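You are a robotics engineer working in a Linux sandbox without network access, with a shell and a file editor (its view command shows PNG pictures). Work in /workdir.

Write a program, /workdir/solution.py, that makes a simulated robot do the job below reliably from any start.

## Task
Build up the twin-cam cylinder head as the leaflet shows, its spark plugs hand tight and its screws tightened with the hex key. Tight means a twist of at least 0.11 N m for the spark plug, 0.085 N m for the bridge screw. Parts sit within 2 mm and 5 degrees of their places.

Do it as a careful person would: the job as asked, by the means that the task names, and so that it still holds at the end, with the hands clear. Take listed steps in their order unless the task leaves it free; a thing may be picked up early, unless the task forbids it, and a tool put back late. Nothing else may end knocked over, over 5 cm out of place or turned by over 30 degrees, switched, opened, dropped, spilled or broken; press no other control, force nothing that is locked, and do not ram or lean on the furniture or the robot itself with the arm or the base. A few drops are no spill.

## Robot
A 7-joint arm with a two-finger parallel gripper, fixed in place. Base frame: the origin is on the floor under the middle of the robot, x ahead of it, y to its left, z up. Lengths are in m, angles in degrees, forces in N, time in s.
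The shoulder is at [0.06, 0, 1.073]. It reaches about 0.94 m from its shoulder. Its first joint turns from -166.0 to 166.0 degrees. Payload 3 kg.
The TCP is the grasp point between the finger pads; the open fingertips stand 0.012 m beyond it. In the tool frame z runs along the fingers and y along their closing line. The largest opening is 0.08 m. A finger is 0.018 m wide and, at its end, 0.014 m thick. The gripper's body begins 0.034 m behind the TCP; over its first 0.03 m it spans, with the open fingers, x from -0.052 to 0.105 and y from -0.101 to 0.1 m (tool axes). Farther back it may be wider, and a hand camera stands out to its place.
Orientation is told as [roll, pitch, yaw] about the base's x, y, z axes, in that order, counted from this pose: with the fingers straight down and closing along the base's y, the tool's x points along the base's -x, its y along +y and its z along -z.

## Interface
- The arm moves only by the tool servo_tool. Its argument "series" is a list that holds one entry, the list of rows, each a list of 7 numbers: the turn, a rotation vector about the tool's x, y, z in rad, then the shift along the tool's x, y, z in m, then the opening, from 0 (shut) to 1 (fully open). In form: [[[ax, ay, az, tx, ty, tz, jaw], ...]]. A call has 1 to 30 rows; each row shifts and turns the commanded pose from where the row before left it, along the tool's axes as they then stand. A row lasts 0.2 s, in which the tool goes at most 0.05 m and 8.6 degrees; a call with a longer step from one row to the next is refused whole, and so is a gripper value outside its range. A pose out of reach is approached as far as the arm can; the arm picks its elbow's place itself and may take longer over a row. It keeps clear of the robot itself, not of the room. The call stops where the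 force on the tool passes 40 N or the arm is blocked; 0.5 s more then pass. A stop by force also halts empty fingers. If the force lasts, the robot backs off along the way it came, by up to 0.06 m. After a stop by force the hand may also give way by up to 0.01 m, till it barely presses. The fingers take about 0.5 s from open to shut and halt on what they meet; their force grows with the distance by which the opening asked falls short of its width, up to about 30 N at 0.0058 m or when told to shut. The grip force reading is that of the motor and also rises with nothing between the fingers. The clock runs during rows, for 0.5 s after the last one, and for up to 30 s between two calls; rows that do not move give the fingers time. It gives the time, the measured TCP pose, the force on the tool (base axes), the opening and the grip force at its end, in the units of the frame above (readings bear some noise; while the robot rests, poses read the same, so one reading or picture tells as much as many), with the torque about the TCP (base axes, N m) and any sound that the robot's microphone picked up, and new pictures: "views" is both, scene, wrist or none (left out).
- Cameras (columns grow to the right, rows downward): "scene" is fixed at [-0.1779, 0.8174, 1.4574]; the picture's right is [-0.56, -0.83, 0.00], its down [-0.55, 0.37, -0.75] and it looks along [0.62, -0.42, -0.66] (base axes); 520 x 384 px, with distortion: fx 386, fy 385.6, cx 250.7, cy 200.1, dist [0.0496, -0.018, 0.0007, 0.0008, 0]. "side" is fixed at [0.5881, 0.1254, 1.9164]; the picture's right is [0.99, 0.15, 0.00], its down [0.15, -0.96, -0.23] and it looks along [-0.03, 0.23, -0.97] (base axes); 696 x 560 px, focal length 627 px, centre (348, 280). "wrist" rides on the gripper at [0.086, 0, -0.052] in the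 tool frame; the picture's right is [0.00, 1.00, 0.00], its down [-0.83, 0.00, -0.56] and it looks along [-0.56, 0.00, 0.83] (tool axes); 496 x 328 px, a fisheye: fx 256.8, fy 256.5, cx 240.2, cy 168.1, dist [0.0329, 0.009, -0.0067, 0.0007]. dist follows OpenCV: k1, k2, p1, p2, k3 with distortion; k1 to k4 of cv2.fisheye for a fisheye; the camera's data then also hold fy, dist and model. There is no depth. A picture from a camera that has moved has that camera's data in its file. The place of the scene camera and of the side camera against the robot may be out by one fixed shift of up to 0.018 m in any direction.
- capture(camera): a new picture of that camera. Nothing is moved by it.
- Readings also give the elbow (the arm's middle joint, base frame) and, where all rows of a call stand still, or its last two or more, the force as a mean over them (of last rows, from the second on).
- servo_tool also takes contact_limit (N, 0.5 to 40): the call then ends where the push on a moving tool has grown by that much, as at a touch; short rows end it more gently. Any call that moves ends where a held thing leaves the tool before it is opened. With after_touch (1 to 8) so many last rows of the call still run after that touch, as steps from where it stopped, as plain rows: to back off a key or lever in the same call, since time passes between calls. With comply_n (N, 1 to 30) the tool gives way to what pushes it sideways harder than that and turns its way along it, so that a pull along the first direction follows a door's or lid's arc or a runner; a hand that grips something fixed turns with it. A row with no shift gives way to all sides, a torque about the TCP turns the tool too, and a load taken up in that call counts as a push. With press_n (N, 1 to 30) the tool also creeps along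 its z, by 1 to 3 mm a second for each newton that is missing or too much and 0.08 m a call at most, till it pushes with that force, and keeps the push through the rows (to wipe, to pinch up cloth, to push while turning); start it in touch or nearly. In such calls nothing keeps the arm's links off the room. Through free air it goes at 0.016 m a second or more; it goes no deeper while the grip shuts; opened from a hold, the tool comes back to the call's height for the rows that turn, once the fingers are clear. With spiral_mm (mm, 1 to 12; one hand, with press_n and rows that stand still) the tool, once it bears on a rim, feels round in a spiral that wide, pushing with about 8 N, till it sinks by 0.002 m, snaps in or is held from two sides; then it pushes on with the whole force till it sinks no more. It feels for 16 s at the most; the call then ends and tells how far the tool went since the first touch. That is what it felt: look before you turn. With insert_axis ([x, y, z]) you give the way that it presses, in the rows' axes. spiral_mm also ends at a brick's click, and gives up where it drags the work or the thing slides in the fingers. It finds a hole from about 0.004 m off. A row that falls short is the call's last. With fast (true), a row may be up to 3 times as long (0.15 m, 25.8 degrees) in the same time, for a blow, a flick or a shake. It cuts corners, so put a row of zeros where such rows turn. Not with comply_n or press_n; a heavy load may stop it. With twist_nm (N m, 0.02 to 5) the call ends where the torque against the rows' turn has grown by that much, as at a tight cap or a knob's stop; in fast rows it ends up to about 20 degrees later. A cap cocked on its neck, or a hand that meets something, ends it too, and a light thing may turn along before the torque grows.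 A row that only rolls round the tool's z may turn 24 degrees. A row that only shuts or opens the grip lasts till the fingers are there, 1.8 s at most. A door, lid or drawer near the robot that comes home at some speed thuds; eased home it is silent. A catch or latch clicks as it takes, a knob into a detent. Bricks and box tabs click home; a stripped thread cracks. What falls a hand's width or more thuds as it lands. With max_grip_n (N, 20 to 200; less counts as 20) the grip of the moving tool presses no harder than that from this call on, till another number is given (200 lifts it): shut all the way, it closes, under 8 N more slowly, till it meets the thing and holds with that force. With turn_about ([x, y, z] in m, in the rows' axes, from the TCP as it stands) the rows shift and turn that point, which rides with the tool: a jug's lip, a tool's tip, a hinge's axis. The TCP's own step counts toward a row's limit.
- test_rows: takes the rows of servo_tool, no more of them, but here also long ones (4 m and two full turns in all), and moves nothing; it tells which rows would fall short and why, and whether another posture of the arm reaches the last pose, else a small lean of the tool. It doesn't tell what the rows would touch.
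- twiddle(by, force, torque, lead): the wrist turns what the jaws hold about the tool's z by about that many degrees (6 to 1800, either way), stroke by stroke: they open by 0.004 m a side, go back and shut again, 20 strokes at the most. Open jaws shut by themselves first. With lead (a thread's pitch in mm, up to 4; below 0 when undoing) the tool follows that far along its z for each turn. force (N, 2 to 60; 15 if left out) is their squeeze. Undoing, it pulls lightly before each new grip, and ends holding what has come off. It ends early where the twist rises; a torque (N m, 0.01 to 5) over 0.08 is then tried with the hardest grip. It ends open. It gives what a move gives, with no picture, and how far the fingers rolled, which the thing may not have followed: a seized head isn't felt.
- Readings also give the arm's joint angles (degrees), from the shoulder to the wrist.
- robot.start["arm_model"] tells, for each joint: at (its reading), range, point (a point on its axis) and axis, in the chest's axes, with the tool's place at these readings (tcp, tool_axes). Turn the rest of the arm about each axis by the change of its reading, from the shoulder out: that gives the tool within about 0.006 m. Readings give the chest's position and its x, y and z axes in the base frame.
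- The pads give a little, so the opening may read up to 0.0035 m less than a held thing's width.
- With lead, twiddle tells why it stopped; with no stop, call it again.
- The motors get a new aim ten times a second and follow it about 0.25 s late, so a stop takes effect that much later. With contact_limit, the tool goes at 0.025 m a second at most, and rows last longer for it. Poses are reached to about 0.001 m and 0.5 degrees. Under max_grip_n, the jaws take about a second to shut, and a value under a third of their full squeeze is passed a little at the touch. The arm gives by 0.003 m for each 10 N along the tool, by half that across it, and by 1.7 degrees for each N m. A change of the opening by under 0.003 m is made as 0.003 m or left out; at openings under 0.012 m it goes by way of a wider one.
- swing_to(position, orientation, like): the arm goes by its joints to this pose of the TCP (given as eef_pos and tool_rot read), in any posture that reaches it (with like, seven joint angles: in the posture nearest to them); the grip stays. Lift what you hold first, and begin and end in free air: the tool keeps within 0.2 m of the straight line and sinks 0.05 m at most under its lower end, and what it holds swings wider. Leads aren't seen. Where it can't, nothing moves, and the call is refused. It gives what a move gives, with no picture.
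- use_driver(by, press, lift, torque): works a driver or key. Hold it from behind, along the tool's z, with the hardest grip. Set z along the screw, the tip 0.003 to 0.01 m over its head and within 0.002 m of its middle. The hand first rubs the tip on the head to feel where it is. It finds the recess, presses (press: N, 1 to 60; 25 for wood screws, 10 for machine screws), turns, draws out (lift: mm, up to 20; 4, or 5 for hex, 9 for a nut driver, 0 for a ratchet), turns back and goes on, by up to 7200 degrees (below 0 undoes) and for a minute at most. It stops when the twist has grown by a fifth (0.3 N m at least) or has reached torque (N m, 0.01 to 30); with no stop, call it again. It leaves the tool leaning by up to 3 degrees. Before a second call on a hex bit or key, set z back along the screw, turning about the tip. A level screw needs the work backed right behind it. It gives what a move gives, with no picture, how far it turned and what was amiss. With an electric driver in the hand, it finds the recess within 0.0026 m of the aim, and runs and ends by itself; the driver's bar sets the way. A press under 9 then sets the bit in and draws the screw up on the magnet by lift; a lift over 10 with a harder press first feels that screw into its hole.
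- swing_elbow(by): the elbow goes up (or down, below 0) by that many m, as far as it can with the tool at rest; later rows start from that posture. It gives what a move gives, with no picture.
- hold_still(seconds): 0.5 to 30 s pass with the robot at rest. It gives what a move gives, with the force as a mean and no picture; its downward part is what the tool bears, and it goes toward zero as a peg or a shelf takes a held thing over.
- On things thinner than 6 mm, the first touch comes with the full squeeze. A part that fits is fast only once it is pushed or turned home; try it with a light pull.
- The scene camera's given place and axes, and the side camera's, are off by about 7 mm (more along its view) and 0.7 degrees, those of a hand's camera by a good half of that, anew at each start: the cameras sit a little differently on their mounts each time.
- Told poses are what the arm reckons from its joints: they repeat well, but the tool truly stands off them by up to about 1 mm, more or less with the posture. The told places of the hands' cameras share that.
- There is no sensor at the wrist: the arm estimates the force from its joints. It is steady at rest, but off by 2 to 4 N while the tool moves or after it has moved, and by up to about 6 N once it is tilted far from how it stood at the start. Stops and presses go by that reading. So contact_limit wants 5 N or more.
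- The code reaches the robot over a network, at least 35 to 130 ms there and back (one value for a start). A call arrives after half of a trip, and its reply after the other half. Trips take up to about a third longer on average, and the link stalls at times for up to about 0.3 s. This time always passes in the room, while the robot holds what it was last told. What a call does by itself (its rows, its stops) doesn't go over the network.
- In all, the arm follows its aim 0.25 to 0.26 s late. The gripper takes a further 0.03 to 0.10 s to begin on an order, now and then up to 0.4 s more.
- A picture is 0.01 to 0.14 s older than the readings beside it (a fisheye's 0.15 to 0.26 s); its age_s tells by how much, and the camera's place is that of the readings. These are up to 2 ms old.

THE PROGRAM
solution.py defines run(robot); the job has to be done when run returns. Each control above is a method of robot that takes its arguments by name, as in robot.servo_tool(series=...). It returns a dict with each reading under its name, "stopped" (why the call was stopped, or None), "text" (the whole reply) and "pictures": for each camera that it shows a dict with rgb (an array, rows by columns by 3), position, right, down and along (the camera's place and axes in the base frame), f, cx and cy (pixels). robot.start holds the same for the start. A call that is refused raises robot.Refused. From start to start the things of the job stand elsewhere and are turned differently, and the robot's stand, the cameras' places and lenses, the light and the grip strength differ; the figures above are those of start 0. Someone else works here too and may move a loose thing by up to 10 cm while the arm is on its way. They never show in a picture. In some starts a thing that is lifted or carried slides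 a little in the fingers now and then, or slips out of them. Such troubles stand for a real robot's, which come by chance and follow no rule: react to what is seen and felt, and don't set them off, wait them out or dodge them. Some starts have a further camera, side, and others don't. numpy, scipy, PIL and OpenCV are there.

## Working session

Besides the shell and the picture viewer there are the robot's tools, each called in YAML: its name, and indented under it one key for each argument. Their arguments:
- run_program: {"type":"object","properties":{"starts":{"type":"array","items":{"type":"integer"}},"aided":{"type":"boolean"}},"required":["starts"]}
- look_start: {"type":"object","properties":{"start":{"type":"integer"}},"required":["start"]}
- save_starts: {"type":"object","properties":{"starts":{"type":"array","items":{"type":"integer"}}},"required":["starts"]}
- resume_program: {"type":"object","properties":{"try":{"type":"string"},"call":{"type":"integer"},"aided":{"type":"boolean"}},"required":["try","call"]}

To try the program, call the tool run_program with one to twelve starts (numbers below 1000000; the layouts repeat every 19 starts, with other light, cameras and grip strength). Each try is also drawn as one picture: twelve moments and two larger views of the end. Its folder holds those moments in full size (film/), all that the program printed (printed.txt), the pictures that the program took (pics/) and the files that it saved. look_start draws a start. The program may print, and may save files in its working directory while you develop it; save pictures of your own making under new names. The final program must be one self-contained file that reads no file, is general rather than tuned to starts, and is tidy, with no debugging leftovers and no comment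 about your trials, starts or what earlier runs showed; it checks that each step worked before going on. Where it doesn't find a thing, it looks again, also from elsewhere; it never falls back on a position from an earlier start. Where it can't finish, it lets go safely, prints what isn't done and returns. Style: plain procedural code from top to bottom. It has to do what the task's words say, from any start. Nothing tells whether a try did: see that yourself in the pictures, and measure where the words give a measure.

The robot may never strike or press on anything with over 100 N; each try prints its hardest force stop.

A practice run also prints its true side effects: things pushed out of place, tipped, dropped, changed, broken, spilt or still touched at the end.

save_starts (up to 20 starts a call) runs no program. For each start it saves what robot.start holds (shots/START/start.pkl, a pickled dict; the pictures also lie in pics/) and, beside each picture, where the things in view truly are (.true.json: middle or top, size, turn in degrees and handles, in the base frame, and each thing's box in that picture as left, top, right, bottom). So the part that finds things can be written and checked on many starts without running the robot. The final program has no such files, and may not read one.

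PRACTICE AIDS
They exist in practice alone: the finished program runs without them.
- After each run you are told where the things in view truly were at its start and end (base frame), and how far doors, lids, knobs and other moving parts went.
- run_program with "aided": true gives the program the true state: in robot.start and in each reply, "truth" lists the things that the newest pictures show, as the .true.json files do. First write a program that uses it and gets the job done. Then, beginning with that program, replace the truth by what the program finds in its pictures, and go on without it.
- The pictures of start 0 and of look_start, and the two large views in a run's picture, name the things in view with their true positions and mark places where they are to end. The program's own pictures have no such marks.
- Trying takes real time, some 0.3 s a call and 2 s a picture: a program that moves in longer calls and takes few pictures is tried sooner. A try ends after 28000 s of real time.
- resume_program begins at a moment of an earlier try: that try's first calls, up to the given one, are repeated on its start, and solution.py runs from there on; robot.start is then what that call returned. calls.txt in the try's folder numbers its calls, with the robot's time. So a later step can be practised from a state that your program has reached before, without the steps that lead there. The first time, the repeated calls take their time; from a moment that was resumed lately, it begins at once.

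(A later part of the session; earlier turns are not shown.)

run_program:
  starts: [29,30,31,32,33,34,35,36,37,38,41,43]

```text
start 29: the program ran to its end; ended at 87 s after 46 calls; force stops 0; side effects: none; picture: runs/019_start29/film.png
truly, at the start (base frame, m): large tappet middle [0.908, 0.156, 0.752], turned -150.0 degrees; large tappet middle [0.661, 0.338, 0.752], turned 156.0 degrees; large tappet middle [0.576, 0.028, 0.752], turned -129.0 degrees; large tappet middle [0.54, -0.09, 0.752], turned 99.0 degrees; small tappet middle [0.487, 0.097, 0.752], turned 34.0 degrees; small tappet middle [0.559, -0.026, 0.752], turned 169.0 degrees; small tappet middle [0.572, 0.091, 0.752], turned -32.0 degrees; small tappet middle [0.539, 0.215, 0.752], turned 82.0 degrees; inlet camshaft middle [0.671, 0.163, 0.776], turned -74.0 degrees; exhaust camshaft middle [0.749, 0.18, 0.776], turned -74.0 degrees; bearing bridge middle [0.816, -0.252, 0.749], turned -104.0 degrees; bearing bridge middle [0.76, -0.333, 0.749], turned -64.0 degrees; spark plug middle [0.641, -0.293, 0.75], turned 2.0 degrees; spark plug middle [0.584, -0.19, 0.75], turned -23.0 degrees; bridge screw middle [0.597, -0.586, 0.744], turned -122.0 degrees; bridge screw middle [0.709, -0.259, 0.744], turned -62.0 degrees
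truly, at the end (base frame, m): large tappet middle [0.908, 0.156, 0.752], turned -150.0 degrees; large tappet middle [0.661, 0.338, 0.752], turned 156.0 degrees; large tappet middle [0.576, 0.028, 0.752], turned -129.0 degrees; large tappet middle [0.54, -0.09, 0.752], turned 99.0 degrees; small tappet middle [0.487, 0.097, 0.752], turned 34.0 degrees; small tappet middle [0.559, -0.026, 0.752], turned 169.0 degrees; small tappet middle [0.572, 0.091, 0.752], turned -32.0 degrees; small tappet middle [0.539, 0.215, 0.752], turned 82.0 degrees; inlet camshaft middle [0.671, 0.163, 0.776], turned -74.0 degrees; exhaust camshaft middle [0.749, 0.18, 0.776], turned -74.0 degrees; bearing bridge middle [0.816, -0.252, 0.749], turned -104.0 degrees; bearing bridge middle [0.76, -0.333, 0.749], turned -64.0 degrees; spark plug middle [0.641, -0.293, 0.75], turned 2.0 degrees; spark plug middle [0.584, -0.19, 0.75], turned -23.0 degrees; bridge screw middle [0.597, -0.586, 0.744], turned -122.0 degrees; bridge screw middle [0.709, -0.259, 0.744], turned -62.0 degrees
True [ 710.1 -100.6  821.7] -89.96 [ 87.    1.5 -51.1]
[  18.6   45.6   10.2   86.8  -19.7   14.9 -166.6]

start 30: the program ran to its end; ended at 88 s after 46 calls; force stops 0; side effects: none; picture: runs/019_start30/film.png
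truly, at the start (base frame, m): large tappet middle [0.372, 0.334, 0.752], turned -62.0 degrees; large tappet middle [0.119, 0.493, 0.752], turned 177.0 degrees; large tappet middle [0.126, 0.662, 0.752], turned -102.0 degrees; large tappet middle [0.281, 0.471, 0.752], turned -101.0 degrees; small tappet middle [0.179, 0.517, 0.752], turned -17.0 degrees; small tappet middle [0.5, 0.606, 0.752], turned -177.0 degrees; small tappet middle [0.228, 0.44, 0.752], turned 95.0 degrees; small tappet middle [0.396, 0.257, 0.752], turned 3.0 degrees; inlet camshaft middle [0.302, 0.561, 0.776], turned -51.0 degrees; exhaust camshaft middle [0.368, 0.607, 0.776], turned -51.0 degrees; bearing bridge middle [0.713, 0.324, 0.749], turned -19.0 degrees; bearing bridge middle [0.811, 0.266, 0.749], turned 110.0 degrees; spark plug middle [0.448, 0.202, 0.75], turned -81.0 degrees; spark plug middle [0.513, 0.244, 0.75], turned -118.0 degrees; bridge screw middle [0.426, 0.3, 0.744], turned -89.0 degrees; bridge screw middle [0.792, 0.006, 0.744], turned -178.0 degrees
truly, at the end (base frame, m): large tappet middle [0.372, 0.334, 0.752], turned -62.0 degrees; large tappet middle [0.119, 0.493, 0.752], turned 177.0 degrees; large tappet middle [0.126, 0.662, 0.752], turned -102.0 degrees; large tappet middle [0.281, 0.471, 0.752], turned -101.0 degrees; small tappet middle [0.179, 0.517, 0.752], turned -17.0 degrees; small tappet middle [0.5, 0.606, 0.752], turned -177.0 degrees; small tappet middle [0.228, 0.44, 0.752], turned 95.0 degrees; small tappet middle [0.396, 0.257, 0.752], turned 3.0 degrees; inlet camshaft middle [0.302, 0.561, 0.776], turned -51.0 degrees; exhaust camshaft middle [0.368, 0.607, 0.776], turned -51.0 degrees; bearing bridge middle [0.713, 0.324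, 0.749], turned -19.0 degrees; bearing bridge middle [0.811, 0.266, 0.749], turned 110.0 degrees; spark plug middle [0.448, 0.202, 0.75], turned -81.0 degrees; spark plug middle [0.513, 0.244, 0.75], turned -118.0 degrees; bridge screw middle [0.426, 0.3, 0.744], turned -89.0 degrees; bridge screw middle [0.792, 0.006, 0.744], turned -178.0 degrees
True [538.2 397.  822.4] -44.97 [ 85.6  -2.6 -59.6]
[  46.8   54.6   36.9   81.5  -57.9   24.3 -146.6]

start 31: the program ran to its end; ended at 100 s after 48 calls; force stops 0; side effects: none; picture: runs/019_start31/film.png
truly, at the start (base frame, m): large tappet middle [0.216, 0.418, 0.752], turned 61.0 degrees; large tappet middle [0.178, 0.554, 0.752], turned 26.0 degrees; large tappet middle [0.153, 0.638, 0.752], turned -10.0 degrees; large tappet middle [0.616, 0.522, 0.752], turned -113.0 degrees; small tappet middle [0.303, 0.416, 0.752], turned -176.0 degrees; small tappet middle [0.323, 0.323, 0.752], turned -178.0 degrees; small tappet middle [0.53, 0.617, 0.752], turned -99.0 degrees; small tappet middle [0.29, 0.477, 0.752], turned 169.0 degrees; inlet camshaft middle [0.322, 0.574, 0.776], turned -52.0 degrees; exhaust camshaft middle [0.388, 0.618, 0.776], turned -52.0 degrees; bearing bridge middle [0.692, 0.427, 0.749], turned -154.0 degrees; bearing bridge middle [0.535, 0.091, 0.749], turned 57.0 degrees; spark plug middle [0.64, 0.317, 0.752], turned -83.0 degrees; spark plug middle [0.467, 0.181, 0.75], turned 142.0 degrees; bridge screw middle [0.4, 0.331, 0.744], turned -152.0 degrees; bridge screw middle [0.632, -0.03, 0.744], turned -89.0 degrees
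truly, at the end (base frame, m): large tappet middle [0.216, 0.418, 0.752], turned 61.0 degrees; large tappet middle [0.178, 0.554, 0.752], turned 26.0 degrees; large tappet middle [0.153, 0.638, 0.752], turned -10.0 degrees; large tappet middle [0.616, 0.522, 0.752], turned -113.0 degrees; small tappet middle [0.303, 0.416, 0.752], turned -176.0 degrees; small tappet middle [0.323, 0.323, 0.752], turned -178.0 degrees; small tappet middle [0.53, 0.617, 0.752], turned -99.0 degrees; small tappet middle [0.29, 0.477, 0.752], turned 169.0 degrees; inlet camshaft middle [0.322, 0.574, 0.776], turned -52.0 degrees; exhaust camshaft middle [0.388, 0.618, 0.776], turned -52.0 degrees; bearing bridge middle [0.692, 0.427, 0.749], turned -154.0 degrees; bearing bridge middle [0.535, 0.091, 0.749], turned 57.0 degrees; spark plug middle [0.64, 0.317, 0.752], turned -83.0 degrees; spark plug middle [0.467, 0.181, 0.75], turned 142.0 degrees; bridge screw middle [0.4, 0.331, 0.744], turned -152.0 degrees; bridge screw middle [0.632, -0.03, 0.744], turned -89.0 degrees
True [537.5 395.6 821.6] -44.97 [ 81.   -2.2 -44.1]
[  53.4   48.    26.4   85.3  -43.1   19.7 -153.6]

start 32: the program ran to its end; ended at 88 s after 46 calls; force stops 0; side effects: none; picture: runs/019_start32/film.png
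truly, at the start (base frame, m): large tappet middle [0.489, 0.507, 0.752], turned 161.0 degrees; large tappet middle [0.156, 0.441, 0.752], turned -132.0 degrees; large tappet middle [0.272, 0.236, 0.752], turned -39.0 degrees; large tappet middle [0.066, 0.529, 0.752], turned -6.0 degrees; small tappet middle [-0.007, 0.488, 0.752], turned -30.0 degrees; small tappet middle [0.288, 0.652, 0.752], turned 153.0 degrees; small tappet middle [0.27, 0.352, 0.752], turned -64.0 degrees; small tappet middle [0.186, 0.322, 0.752], turned 42.0 degrees; inlet camshaft middle [0.196, 0.508, 0.776], turned -41.0 degrees; exhaust camshaft middle [0.253, 0.564, 0.776], turned -41.0 degrees; bearing bridge middle [0.6, 0.164, 0.749], turned 7.0 degrees; bearing bridge middle [0.763, 0.198, 0.749], turned 9.0 degrees; spark plug middle [0.376, 0.13, 0.75], turned 29.0 degrees; spark plug middle [0.512, -0.039, 0.75], turned 42.0 degrees; bridge screw middle [0.402, 0.174, 0.744], turned -170.0 degrees; bridge screw middle [0.667, 0.102, 0.744], turned 83.0 degrees
truly, at the end (base frame, m): large tappet middle [0.489, 0.507, 0.752], turned 161.0 degrees; large tappet middle [0.156, 0.441, 0.752], turned -132.0 degrees; large tappet middle [0.272, 0.236, 0.752], turned -39.0 degrees; large tappet middle [0.066, 0.529, 0.752], turned -6.0 degrees; small tappet middle [-0.007, 0.488, 0.752], turned -30.0 degrees; small tappet middle [0.288, 0.652, 0.752], turned 153.0 degrees; small tappet middle [0.27, 0.352, 0.752], turned -64.0 degrees; small tappet middle [0.186, 0.322, 0.752], turned 42.0 degrees; inlet camshaft middle [0.196, 0.508, 0.776], turned -41.0 degrees; exhaust camshaft middle [0.253, 0.564, 0.776], turned -41.0 degrees; bearing bridge middle [0.6, 0.164, 0.749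], turned 7.0 degrees; bearing bridge middle [0.763, 0.198, 0.749], turned 9.0 degrees; spark plug middle [0.376, 0.13, 0.75], turned 29.0 degrees; spark plug middle [0.512, -0.039, 0.75], turned 42.0 degrees; bridge screw middle [0.402, 0.174, 0.744], turned -170.0 degrees; bridge screw middle [0.667, 0.102, 0.744], turned 83.0 degrees
True [466.8 326.1 821.6] -45.01 [ 92.4  -1.4 -58.9]
[  59.5   35.8   18.   106.4  -47.7    7.3 -143. ]

start 33: the program crashed; ended at 61 s after 27 calls; force stops 0; side effects: none; picture: runs/019_start33/film.png
truly, at the start (base frame, m): large tappet middle [0.393, 0.581, 0.752], turned 96.0 degrees; large tappet middle [0.35, 0.314, 0.752], turned 71.0 degrees; large tappet middle [0.341, 0.741, 0.752], turned -120.0 degrees; large tappet middle [0.339, 0.528, 0.752], turned 64.0 degrees; small tappet middle [0.405, 0.7, 0.752], turned -10.0 degrees; small tappet middle [0.704, 0.561, 0.752], turned 20.0 degrees; small tappet middle [0.383, 0.419, 0.752], turned 115.0 degrees; small tappet middle [0.355, 0.625, 0.752], turned -1.0 degrees; inlet camshaft middle [0.532, 0.618, 0.776], turned -85.0 degrees; exhaust camshaft middle [0.612, 0.619, 0.776], turned -85.0 degrees; bearing bridge middle [0.394, -0.196, 0.749], turned 85.0 degrees; bearing bridge middle [0.701, -0.012, 0.749], turned 163.0 degrees; spark plug middle [0.619, 0.112, 0.75], turned -174.0 degrees; spark plug middle [0.387, 0.211, 0.75], turned 90.0 degrees; bridge screw middle [0.718, 0.235, 0.744], turned 21.0 degrees; bridge screw middle [0.481, 0.136, 0.744], turned -171.0 degrees
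truly, at the end (base frame, m): large tappet middle [0.393, 0.581, 0.752], turned 96.0 degrees; large tappet middle [0.35, 0.314, 0.752], turned 71.0 degrees; large tappet middle [0.341, 0.741, 0.752], turned -120.0 degrees; large tappet middle [0.339, 0.528, 0.752], turned 64.0 degrees; small tappet middle [0.405, 0.7, 0.752], turned -10.0 degrees; small tappet middle [0.704, 0.561, 0.752], turned 20.0 degrees; small tappet middle [0.383, 0.419, 0.752], turned 115.0 degrees; small tappet middle [0.355, 0.625, 0.752], turned -1.0 degrees; inlet camshaft middle [0.532, 0.618, 0.776], turned -85.0 degrees; exhaust camshaft middle [0.612, 0.619, 0.776], turned -85.0 degrees; bearing bridge middle [0.394, -0.196, 0.749], turned 85.0 degrees; bearing bridge middle [0.701, -0.012, 0.749], turned 163.0 degrees; spark plug middle [0.619, 0.112, 0.75], turned -174.0 degrees; spark plug middle [0.387, 0.211, 0.75], turned 90.0 degrees; bridge screw middle [0.718, 0.235, 0.744], turned 21.0 degrees; bridge screw middle [0.481, 0.136, 0.744], turned -171.0 degrees
True [560.9 300.1 822.2] -90.32 [ 86.7   1.6 -52. ]
Traceback (most recent call last):
  File "solution.py", line 704, in run
    survey()
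    ~~~~~~^^
  File "solution.py", line 657, in survey
    travel(overhead(spot, 0.27), 0.17)
    ~~~~~~^^^^^^^^^^^^^^^^^^^^^^^^^^^^
  File "solution.py", line 614, in travel
    move(*route(arm['pose'], goal, room['bench'] + height), goal)
    ~~~~^^^^^^^^^^^^^^^^^^^^^^^^^^^^^^^^^^^^^^^^^^^^^^^^^^^^^^^^^
  File "solution.py", line 250, in move
    raise Trouble('the arm did not get there: %s' % reply['stopped'])
<run_path>.Trouble: the arm did not get there: None

start 34: the program ran to its end; ended at 88 s after 46 calls; force stops 0; side effects: none; picture: runs/019_start34/film.png
truly, at the start (base frame, m): large tappet middle [0.45, 0.129, 0.752], turned 5.0 degrees; large tappet middle [0.526, 0.06, 0.752], turned 159.0 degrees; large tappet middle [0.538, 0.231, 0.752], turned 114.0 degrees; large tappet middle [0.545, 0.175, 0.752], turned -140.0 degrees; small tappet middle [0.482, -0.075, 0.752], turned 13.0 degrees; small tappet middle [0.5, 0.329, 0.752], turned 117.0 degrees; small tappet middle [0.583, 0.088, 0.752], turned -8.0 degrees; small tappet middle [0.429, -0.251, 0.752], turned 40.0 degrees; inlet camshaft middle [0.645, 0.134, 0.776], turned -89.0 degrees; exhaust camshaft middle [0.83, 0.197, 0.758], turned -94.0 degrees; bearing bridge middle [0.499, -0.196, 0.749], turned 11.0 degrees; bearing bridge middle [0.732, -0.396, 0.749], turned -63.0 degrees; spark plug middle [0.447, -0.446, 0.75], turned -159.0 degrees; spark plug middle [0.61, -0.399, 0.75], turned 8.0 degrees; bridge screw middle [0.659, -0.304, 0.744], turned -163.0 degrees; bridge screw middle [0.83, -0.143, 0.744], turned -78.0 degrees
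truly, at the end (base frame, m): large tappet middle [0.45, 0.129, 0.752], turned 5.0 degrees; large tappet middle [0.526, 0.06, 0.752], turned 159.0 degrees; large tappet middle [0.538, 0.231, 0.752], turned 114.0 degrees; large tappet middle [0.545, 0.175, 0.752], turned -140.0 degrees; small tappet middle [0.482, -0.075, 0.752], turned 13.0 degrees; small tappet middle [0.5, 0.329, 0.752], turned 117.0 degrees; small tappet middle [0.583, 0.088, 0.752], turned -8.0 degrees; small tappet middle [0.429, -0.251, 0.752], turned 40.0 degrees; inlet camshaft middle [0.645, 0.134, 0.776], turned -89.0 degrees; exhaust camshaft middle [0.83, 0.197, 0.758], turned -94.0 degrees; bearing bridge middle [0.499, -0.196, 0.749], turned 11.0 degrees; bearing bridge middle [0.732, -0.396, 0.749], turned -63.0 degrees; spark plug middle [0.447, -0.446, 0.75], turned -159.0 degrees; spark plug middle [0.61, -0.399, 0.75], turned 8.0 degrees; bridge screw middle [0.659, -0.304, 0.744], turned -163.0 degrees; bridge screw middle [0.83, -0.143, 0.744], turned -78.0 degrees
True [ 660.3 -149.8  821.9] -89.95 [ 86.2  -4.  -51.4]
[  12.7   36.7   12.1  102.8  -27.3    7.9 -159.7]

start 35: the program ran to its end; ended at 87 s after 44 calls; force stops 0; side effects: none; picture: runs/019_start35/film.png
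truly, at the start (base frame, m): large tappet middle [0.229, 0.493, 0.752], turned -58.0 degrees; large tappet middle [0.148, 0.494, 0.752], turned 127.0 degrees; large tappet middle [0.439, 0.178, 0.752], turned 142.0 degrees; large tappet middle [0.305, 0.513, 0.752], turned 67.0 degrees; small tappet middle [0.466, 0.259, 0.752], turned -177.0 degrees; small tappet middle [0.409, 0.412, 0.752], turned 77.0 degrees; small tappet middle [0.342, 0.312, 0.752], turned -109.0 degrees; small tappet middle [0.234, 0.608, 0.752], turned 56.0 degrees; inlet camshaft middle [0.404, 0.55, 0.776], turned -28.0 degrees; exhaust camshaft middle [0.447, 0.618, 0.776], turned -28.0 degrees; bearing bridge middle [0.811, 0.313, 0.749], turned 46.0 degrees; bearing bridge middle [0.766, 0.136, 0.749], turned 27.0 degrees; spark plug middle [0.884, 0.177, 0.75], turned -122.0 degrees; spark plug middle [0.743, 0.269, 0.75], turned 125.0 degrees; bridge screw middle [0.491, 0.195, 0.744], turned -94.0 degrees; bridge screw middle [0.47, 0.315, 0.748], turned -10.0 degrees
truly, at the end (base frame, m): large tappet middle [0.229, 0.493, 0.752], turned -58.0 degrees; large tappet middle [0.148, 0.494, 0.752], turned 127.0 degrees; large tappet middle [0.439, 0.178, 0.752], turned 142.0 degrees; large tappet middle [0.305, 0.513, 0.752], turned 67.0 degrees; small tappet middle [0.466, 0.259, 0.752], turned -177.0 degrees; small tappet middle [0.409, 0.412, 0.752], turned 77.0 degrees; small tappet middle [0.342, 0.312, 0.752], turned -109.0 degrees; small tappet middle [0.234, 0.608, 0.752], turned 56.0 degrees; inlet camshaft middle [0.404, 0.55, 0.776], turned -28.0 degrees; exhaust camshaft middle [0.447, 0.618, 0.776], turned -28.0 degrees; bearing bridge middle [0.811, 0.313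, 0.749], turned 46.0 degrees; bearing bridge middle [0.766, 0.136, 0.749], turned 27.0 degrees; spark plug middle [0.884, 0.177, 0.75], turned -122.0 degrees; spark plug middle [0.743, 0.269, 0.75], turned 125.0 degrees; bridge screw middle [0.491, 0.195, 0.744], turned -94.0 degrees; bridge screw middle [0.47, 0.315, 0.748], turned -10.0 degrees
True [608.  325.3 821.8] -45.06 [ 80.8   1.2 -48.2]
[  59.8   37.7   10.    99.9  -22.2    9.4 -163.4]

start 36: the program ran to its end; ended at 97 s after 48 calls; force stops 0; side effects: none; picture: runs/019_start36/film.png
truly, at the start (base frame, m): large tappet middle [0.135, 0.526, 0.752], turned -132.0 degrees; large tappet middle [0.048, 0.518, 0.752], turned -93.0 degrees; large tappet middle [-0.056, 0.599, 0.752], turned -40.0 degrees; large tappet middle [0.335, 0.8, 0.752], turned -174.0 degrees; small tappet middle [0.066, 0.62, 0.752], turned 123.0 degrees; small tappet middle [0.309, 0.609, 0.752], turned -87.0 degrees; small tappet middle [0.137, 0.455, 0.752], turned 6.0 degrees; small tappet middle [0.26, 0.366, 0.752], turned -162.0 degrees; inlet camshaft middle [0.155, 0.669, 0.776], turned -42.0 degrees; exhaust camshaft middle [0.212, 0.725, 0.776], turned -42.0 degrees; bearing bridge middle [0.583, 0.302, 0.749], turned 118.0 degrees; bearing bridge middle [0.546, 0.195, 0.749], turned -131.0 degrees; spark plug middle [0.356, 0.279, 0.75], turned 79.0 degrees; spark plug middle [0.639, 0.069, 0.75], turned 179.0 degrees; bridge screw middle [0.754, 0.294, 0.744], turned -136.0 degrees; bridge screw middle [0.295, 0.255, 0.744], turned -111.0 degrees
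truly, at the end (base frame, m): large tappet middle [0.135, 0.526, 0.752], turned -132.0 degrees; large tappet middle [0.048, 0.518, 0.752], turned -93.0 degrees; large tappet middle [-0.056, 0.599, 0.752], turned -40.0 degrees; large tappet middle [0.335, 0.8, 0.752], turned -174.0 degrees; small tappet middle [0.066, 0.62, 0.752], turned 123.0 degrees; small tappet middle [0.309, 0.609, 0.752], turned -87.0 degrees; small tappet middle [0.137, 0.455, 0.752], turned 6.0 degrees; small tappet middle [0.26, 0.366, 0.752], turned -162.0 degrees; inlet camshaft middle [0.155, 0.669, 0.776], turned -42.0 degrees; exhaust camshaft middle [0.212, 0.725, 0.776], turned -42.0 degrees; bearing bridge middle [0.583, 0.302, 0.749], turned 118.0 degrees; bearing bridge middle [0.546, 0.195, 0.749], turned -131.0 degrees; spark plug middle [0.356, 0.279, 0.75], turned 79.0 degrees; spark plug middle [0.639, 0.069, 0.75], turned 179.0 degrees; bridge screw middle [0.754, 0.294, 0.744], turned -136.0 degrees; bridge screw middle [0.295, 0.255, 0.744], turned -111.0 degrees
True [396.1 467.  821.7] -44.84 [ 89.9  -2.  -55.3]
[  46.8   62.2   53.5   81.5  -76.9   34.1 -139.5]

start 37: the program ran to its end; ended at 87 s after 46 calls; force stops 0; side effects: none; picture: runs/019_start37/film.png
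truly, at the start (base frame, m): large tappet middle [0.921, 0.118, 0.752], turned 145.0 degrees; large tappet middle [0.576, -0.002, 0.752], turned 156.0 degrees; large tappet middle [0.584, 0.168, 0.752], turned 69.0 degrees; large tappet middle [0.842, -0.01, 0.752], turned -91.0 degrees; small tappet middle [0.492, 0.157, 0.752], turned 54.0 degrees; small tappet middle [0.589, 0.114, 0.752], turned 85.0 degrees; small tappet middle [0.492, -0.016, 0.752], turned -83.0 degrees; small tappet middle [0.499, 0.271, 0.752], turned -91.0 degrees; inlet camshaft middle [0.69, 0.188, 0.776], turned -90.0 degrees; exhaust camshaft middle [0.58, 0.339, 0.758], turned -80.0 degrees; bearing bridge middle [0.744, -0.281, 0.749], turned 88.0 degrees; bearing bridge middle [0.56, -0.162, 0.749], turned 156.0 degrees; spark plug middle [0.481, -0.331, 0.75], turned -25.0 degrees; spark plug middle [0.545, -0.557, 0.75], turned -141.0 degrees; bridge screw middle [0.725, -0.382, 0.744], turned -34.0 degrees; bridge screw middle [0.497, -0.448, 0.744], turned -167.0 degrees
truly, at the end (base frame, m): large tappet middle [0.921, 0.118, 0.752], turned 145.0 degrees; large tappet middle [0.576, -0.002, 0.752], turned 156.0 degrees; large tappet middle [0.584, 0.168, 0.752], turned 69.0 degrees; large tappet middle [0.842, -0.01, 0.752], turned -91.0 degrees; small tappet middle [0.492, 0.157, 0.752], turned 54.0 degrees; small tappet middle [0.589, 0.114, 0.752], turned 85.0 degrees; small tappet middle [0.492, -0.016, 0.752], turned -83.0 degrees; small tappet middle [0.499, 0.271, 0.752], turned -91.0 degrees; inlet camshaft middle [0.69, 0.188, 0.776], turned -90.0 degrees; exhaust camshaft middle [0.58, 0.339, 0.758], turned -80.0 degrees; bearing bridge middle [0.744,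 -0.281, 0.749], turned 88.0 degrees; bearing bridge middle [0.56, -0.162, 0.749], turned 156.0 degrees; spark plug middle [0.481, -0.331, 0.75], turned -25.0 degrees; spark plug middle [0.545, -0.557, 0.75], turned -141.0 degrees; bridge screw middle [0.725, -0.382, 0.744], turned -34.0 degrees; bridge screw middle [0.497, -0.448, 0.744], turned -167.0 degrees
True [ 709.8 -100.8  822.1] -90.07 [ 87.1   2.3 -47.3]
[  -1.9   51.5   36.    84.8  -56.8   23.6 -145.5]

start 38: the program ran to its end; ended at 85 s after 44 calls; force stops 0; side effects: none; picture: runs/019_start38/film.png
truly, at the start (base frame, m): large tappet middle [0.404, 0.539, 0.752], turned -155.0 degrees; large tappet middle [0.351, 0.584, 0.752], turned -72.0 degrees; large tappet middle [0.488, 0.376, 0.752], turned 19.0 degrees; large tappet middle [0.26, 0.65, 0.752], turned 178.0 degrees; small tappet middle [0.36, 0.445, 0.752], turned -87.0 degrees; small tappet middle [0.471, 0.293, 0.752], turned -98.0 degrees; small tappet middle [0.419, 0.474, 0.752], turned 132.0 degrees; small tappet middle [0.214, 0.744, 0.752], turned -170.0 degrees; inlet camshaft middle [0.407, 0.655, 0.776], turned -39.0 degrees; exhaust camshaft middle [0.462, 0.714, 0.776], turned -39.0 degrees; bearing bridge middle [0.791, 0.272, 0.749], turned 74.0 degrees; bearing bridge middle [0.925, 0.089, 0.749], turned -130.0 degrees; spark plug middle [0.543, 0.181, 0.75], turned 136.0 degrees; spark plug middle [0.739, 0.202, 0.75], turned -145.0 degrees; bridge screw middle [0.803, 0.447, 0.744], turned 114.0 degrees; bridge screw middle [0.672, 0.107, 0.744], turned 27.0 degrees
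truly, at the end (base frame, m): large tappet middle [0.404, 0.539, 0.752], turned -155.0 degrees; large tappet middle [0.351, 0.584, 0.752], turned -72.0 degrees; large tappet middle [0.488, 0.376, 0.752], turned 19.0 degrees; large tappet middle [0.26, 0.65, 0.752], turned 178.0 degrees; small tappet middle [0.36, 0.445, 0.752], turned -87.0 degrees; small tappet middle [0.471, 0.293, 0.752], turned -98.0 degrees; small tappet middle [0.419, 0.474, 0.752], turned 132.0 degrees; small tappet middle [0.214, 0.744, 0.752], turned -170.0 degrees; inlet camshaft middle [0.407, 0.655, 0.776], turned -39.0 degrees; exhaust camshaft middle [0.462, 0.714, 0.776], turned -39.0 degrees; bearing bridge middle [0.791, 0.272, 0.749], turned 74.0 degrees; bearing bridge middle [0.925, 0.089, 0.749], turned -130.0 degrees; spark plug middle [0.543, 0.181, 0.75], turned 136.0 degrees; spark plug middle [0.739, 0.202, 0.75], turned -145.0 degrees; bridge screw middle [0.803, 0.447, 0.744], turned 114.0 degrees; bridge screw middle [0.672, 0.107, 0.744], turned 27.0 degrees
True [644.2 431.4 821.5] -44.86 [ 83.    1.3 -53.9]
[  42.4   52.7   34.7   82.5  -55.5   23.7 -146.7]

start 41: the program ran to its end; ended at 99 s after 48 calls; force stops 0; side effects: none; picture: runs/019_start41/film.png
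truly, at the start (base frame, m): large tappet middle [0.527, 0.426, 0.752], turned -138.0 degrees; large tappet middle [0.495, 0.291, 0.752], turned 83.0 degrees; large tappet middle [0.531, 0.23, 0.752], turned 154.0 degrees; large tappet middle [0.539, 0.355, 0.752], turned -178.0 degrees; small tappet middle [0.469, 0.192, 0.752], turned 174.0 degrees; small tappet middle [0.689, 0.407, 0.752], turned -86.0 degrees; small tappet middle [0.42, 0.192, 0.752], turned -82.0 degrees; small tappet middle [0.54, 0.495, 0.752], turned 117.0 degrees; inlet camshaft middle [0.49, 0.039, 0.759], turned 88.0 degrees; exhaust camshaft middle [0.761, 0.251, 0.776], turned -103.0 degrees; bearing bridge middle [0.676, -0.292, 0.749], turned -105.0 degrees; bearing bridge middle [0.726, -0.226, 0.749], turned 78.0 degrees; spark plug middle [0.545, -0.041, 0.75], turned -19.0 degrees; spark plug middle [0.599, -0.193, 0.75], turned 7.0 degrees; bridge screw middle [0.429, -0.112, 0.744], turned -172.0 degrees; bridge screw middle [0.667, -0.143, 0.744], turned 104.0 degrees
truly, at the end (base frame, m): large tappet middle [0.527, 0.426, 0.752], turned -138.0 degrees; large tappet middle [0.495, 0.291, 0.752], turned 83.0 degrees; large tappet middle [0.531, 0.23, 0.752], turned 154.0 degrees; large tappet middle [0.539, 0.355, 0.752], turned -178.0 degrees; small tappet middle [0.469, 0.192, 0.752], turned 174.0 degrees; small tappet middle [0.689, 0.407, 0.752], turned -86.0 degrees; small tappet middle [0.42, 0.192, 0.752], turned -82.0 degrees; small tappet middle [0.54, 0.495, 0.752], turned 117.0 degrees; inlet camshaft middle [0.49, 0.039, 0.759], turned 88.0 degrees; exhaust camshaft middle [0.761, 0.251, 0.776], turned -103.0 degrees; bearing bridge middle [0.676, -0.292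, 0.749], turned -105.0 degrees; bearing bridge middle [0.726, -0.226, 0.749], turned 78.0 degrees; spark plug middle [0.545, -0.041, 0.75], turned -19.0 degrees; spark plug middle [0.599, -0.193, 0.75], turned 7.0 degrees; bridge screw middle [0.429, -0.112, 0.744], turned -172.0 degrees; bridge screw middle [0.667, -0.143, 0.744], turned 104.0 degrees
True [660.2   0.3 821.2] -89.96 [ 82.1   4.  -48.4]
[  15.2   48.1   23.6   84.8  -40.1   19.2 -154.5]

start 43: the program crashed; ended at 67 s after 33 calls; force stops 0; side effects: none; picture: runs/019_start43/film.png
truly, at the start (base frame, m): large tappet middle [0.164, 0.689, 0.752], turned 18.0 degrees; large tappet middle [0.081, 0.703, 0.752], turned -157.0 degrees; large tappet middle [0.141, 0.765, 0.752], turned 60.0 degrees; large tappet middle [0.161, 0.573, 0.752], turned -133.0 degrees; small tappet middle [0.322, 0.38, 0.752], turned 39.0 degrees; small tappet middle [0.273, 0.588, 0.752], turned -98.0 degrees; small tappet middle [0.038, 0.665, 0.752], turned 115.0 degrees; small tappet middle [0.242, 0.524, 0.752], turned -25.0 degrees; inlet camshaft middle [0.279, 0.753, 0.776], turned -56.0 degrees; exhaust camshaft middle [0.349, 0.793, 0.776], turned -56.0 degrees; bearing bridge middle [0.626, 0.398, 0.749], turned -30.0 degrees; bearing bridge middle [0.665, 0.252, 0.749], turned -121.0 degrees; spark plug middle [0.734, 0.438, 0.75], turned 53.0 degrees; spark plug middle [0.416, 0.361, 0.75], turned 75.0 degrees; bridge screw middle [0.346, 0.622, 0.744], turned -177.0 degrees; bridge screw middle [0.292, 0.491, 0.744], turned -155.0 degrees
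truly, at the end (base frame, m): large tappet middle [0.164, 0.689, 0.752], turned 18.0 degrees; large tappet middle [0.081, 0.703, 0.752], turned -157.0 degrees; large tappet middle [0.141, 0.765, 0.752], turned 60.0 degrees; large tappet middle [0.161, 0.573, 0.752], turned -133.0 degrees; small tappet middle [0.322, 0.38, 0.752], turned 39.0 degrees; small tappet middle [0.273, 0.588, 0.752], turned -98.0 degrees; small tappet middle [0.038, 0.665, 0.752], turned 115.0 degrees; small tappet middle [0.242, 0.524, 0.752], turned -25.0 degrees; inlet camshaft middle [0.279, 0.753, 0.776], turned -56.0 degrees; exhaust camshaft middle [0.349, 0.793, 0.776], turned -56.0 degrees; bearing bridge middle [0.626, 0.398, 0.749], turned -30.0 degrees; bearing bridge middle [0.665, 0.252, 0.749], turned -121.0 degrees; spark plug middle [0.734, 0.438, 0.75], turned 53.0 degrees; spark plug middle [0.416, 0.361, 0.75], turned 75.0 degrees; bridge screw middle [0.346, 0.622, 0.744], turned -177.0 degrees; bridge screw middle [0.292, 0.491, 0.744], turned -155.0 degrees
True [466.7 536.9 821.5] -44.98 [ 85.1   1.4 -49.3]
Traceback (most recent call last):
  File "solution.py", line 704, in run
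    survey()
    ~~~~~~^^
  File "solution.py", line 657, in survey
    travel(overhead(spot, 0.27), 0.17)
    ~~~~~~^^^^^^^^^^^^^^^^^^^^^^^^^^^^
  File "solution.py", line 614, in travel
    move(*route(arm['pose'], goal, room['bench'] + height), goal)
    ~~~~^^^^^^^^^^^^^^^^^^^^^^^^^^^^^^^^^^^^^^^^^^^^^^^^^^^^^^^^^
  File "solution.py", line 250, in move
    raise Trouble('the arm did not get there: %s' % reply['stopped'])
<run_path>.Trouble: the arm did not get there: None
```

run_program:
  starts: [46,47]

```text
start 46: the program ran to its end; ended at 87 s after 46 calls; force stops 0; side effects: none; picture: runs/020_start46/film.png
truly, at the start (base frame, m): large tappet middle [0.178, 0.667, 0.752], turned 35.0 degrees; large tappet middle [0.23, 0.63, 0.752], turned 92.0 degrees; large tappet middle [0.1, 0.568, 0.752], turned 7.0 degrees; large tappet middle [0.001, 0.736, 0.752], turned -62.0 degrees; small tappet middle [0.089, 0.642, 0.752], turned -172.0 degrees; small tappet middle [0.181, 0.765, 0.752], turned -34.0 degrees; small tappet middle [0.038, 0.612, 0.752], turned 150.0 degrees; small tappet middle [0.15, 0.61, 0.752], turned -106.0 degrees; inlet camshaft middle [0.319, 0.398, 0.759], turned 152.0 degrees; exhaust camshaft middle [0.352, 0.808, 0.776], turned -49.0 degrees; bearing bridge middle [0.592, 0.396, 0.749], turned 141.0 degrees; bearing bridge middle [0.655, 0.563, 0.749], turned 47.0 degrees; spark plug middle [0.741, 0.166, 0.75], turned -162.0 degrees; spark plug middle [0.698, 0.424, 0.75], turned -61.0 degrees; bridge screw middle [0.596, 0.551, 0.749], turned 71.0 degrees; bridge screw middle [0.479, 0.33, 0.744], turned -78.0 degrees
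truly, at the end (base frame, m): large tappet middle [0.178, 0.667, 0.752], turned 35.0 degrees; large tappet middle [0.23, 0.63, 0.752], turned 92.0 degrees; large tappet middle [0.1, 0.568, 0.752], turned 7.0 degrees; large tappet middle [0.001, 0.736, 0.752], turned -62.0 degrees; small tappet middle [0.089, 0.642, 0.752], turned -172.0 degrees; small tappet middle [0.181, 0.765, 0.752], turned -34.0 degrees; small tappet middle [0.038, 0.612, 0.752], turned 150.0 degrees; small tappet middle [0.15, 0.61, 0.752], turned -106.0 degrees; inlet camshaft middle [0.319, 0.398, 0.759], turned 152.0 degrees; exhaust camshaft middle [0.352, 0.808, 0.776], turned -49.0 degrees; bearing bridge middle [0.592, 0.396, 0.749], turned 141.0 degrees; bearing bridge middle [0.655, 0.563, 0.749], turned 47.0 degrees; spark plug middle [0.741, 0.166, 0.75], turned -162.0 degrees; spark plug middle [0.698, 0.424, 0.75], turned -61.0 degrees; bridge screw middle [0.596, 0.551, 0.749], turned 71.0 degrees; bridge screw middle [0.479, 0.33, 0.744], turned -78.0 degrees
True [466.9 536.9 821.8] -44.9 [ 85.3   2.5 -59.1]
[  51.4   55.6   39.5   81.2  -60.3   26.  -145.9]

start 47: the program ran to its end; ended at 88 s after 46 calls; force stops 0; side effects: none; picture: runs/020_start47/film.png
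truly, at the start (base frame, m): large tappet middle [0.91, 0.201, 0.752], turned -8.0 degrees; large tappet middle [0.492, 0.073, 0.752], turned -99.0 degrees; large tappet middle [0.577, 0.109, 0.752], turned 121.0 degrees; large tappet middle [0.493, -0.127, 0.752], turned 1.0 degrees; small tappet middle [0.585, 0.216, 0.752], turned 120.0 degrees; small tappet middle [0.577, -0.068, 0.752], turned 104.0 degrees; small tappet middle [0.552, 0.358, 0.752], turned 141.0 degrees; small tappet middle [0.782, 0.384, 0.752], turned 20.0 degrees; inlet camshaft middle [0.668, 0.062, 0.759], turned -4.0 degrees; exhaust camshaft middle [0.771, 0.217, 0.776], turned -90.0 degrees; bearing bridge middle [0.732, -0.271, 0.749], turned -80.0 degrees; bearing bridge middle [0.741, -0.359, 0.749], turned -108.0 degrees; spark plug middle [0.483, -0.322, 0.75], turned 28.0 degrees; spark plug middle [0.599, -0.251, 0.75], turned -115.0 degrees; bridge screw middle [0.704, -0.461, 0.744], turned -124.0 degrees; bridge screw middle [0.54, -0.539, 0.744], turned -126.0 degrees
truly, at the end (base frame, m): large tappet middle [0.91, 0.201, 0.752], turned -8.0 degrees; large tappet middle [0.492, 0.073, 0.752], turned -99.0 degrees; large tappet middle [0.577, 0.109, 0.752], turned 121.0 degrees; large tappet middle [0.493, -0.127, 0.752], turned 1.0 degrees; small tappet middle [0.585, 0.216, 0.752], turned 120.0 degrees; small tappet middle [0.577, -0.068, 0.752], turned 104.0 degrees; small tappet middle [0.552, 0.358, 0.752], turned 141.0 degrees; small tappet middle [0.782, 0.384, 0.752], turned 20.0 degrees; inlet camshaft middle [0.668, 0.062, 0.759], turned -4.0 degrees; exhaust camshaft middle [0.771, 0.217, 0.776], turned -90.0 degrees; bearing bridge middle [0.732,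 -0.271, 0.749], turned -80.0 degrees; bearing bridge middle [0.741, -0.359, 0.749], turned -108.0 degrees; spark plug middle [0.483, -0.322, 0.75], turned 28.0 degrees; spark plug middle [0.599, -0.251, 0.75], turned -115.0 degrees; bridge screw middle [0.704, -0.461, 0.744], turned -124.0 degrees; bridge screw middle [0.54, -0.539, 0.744], turned -126.0 degrees
True [ 709.9 -100.5  821.5] -90.01 [ 80.   -2.9 -47.8]
[  15.3   45.3   13.3   86.9  -22.7   15.4 -165.8]
```

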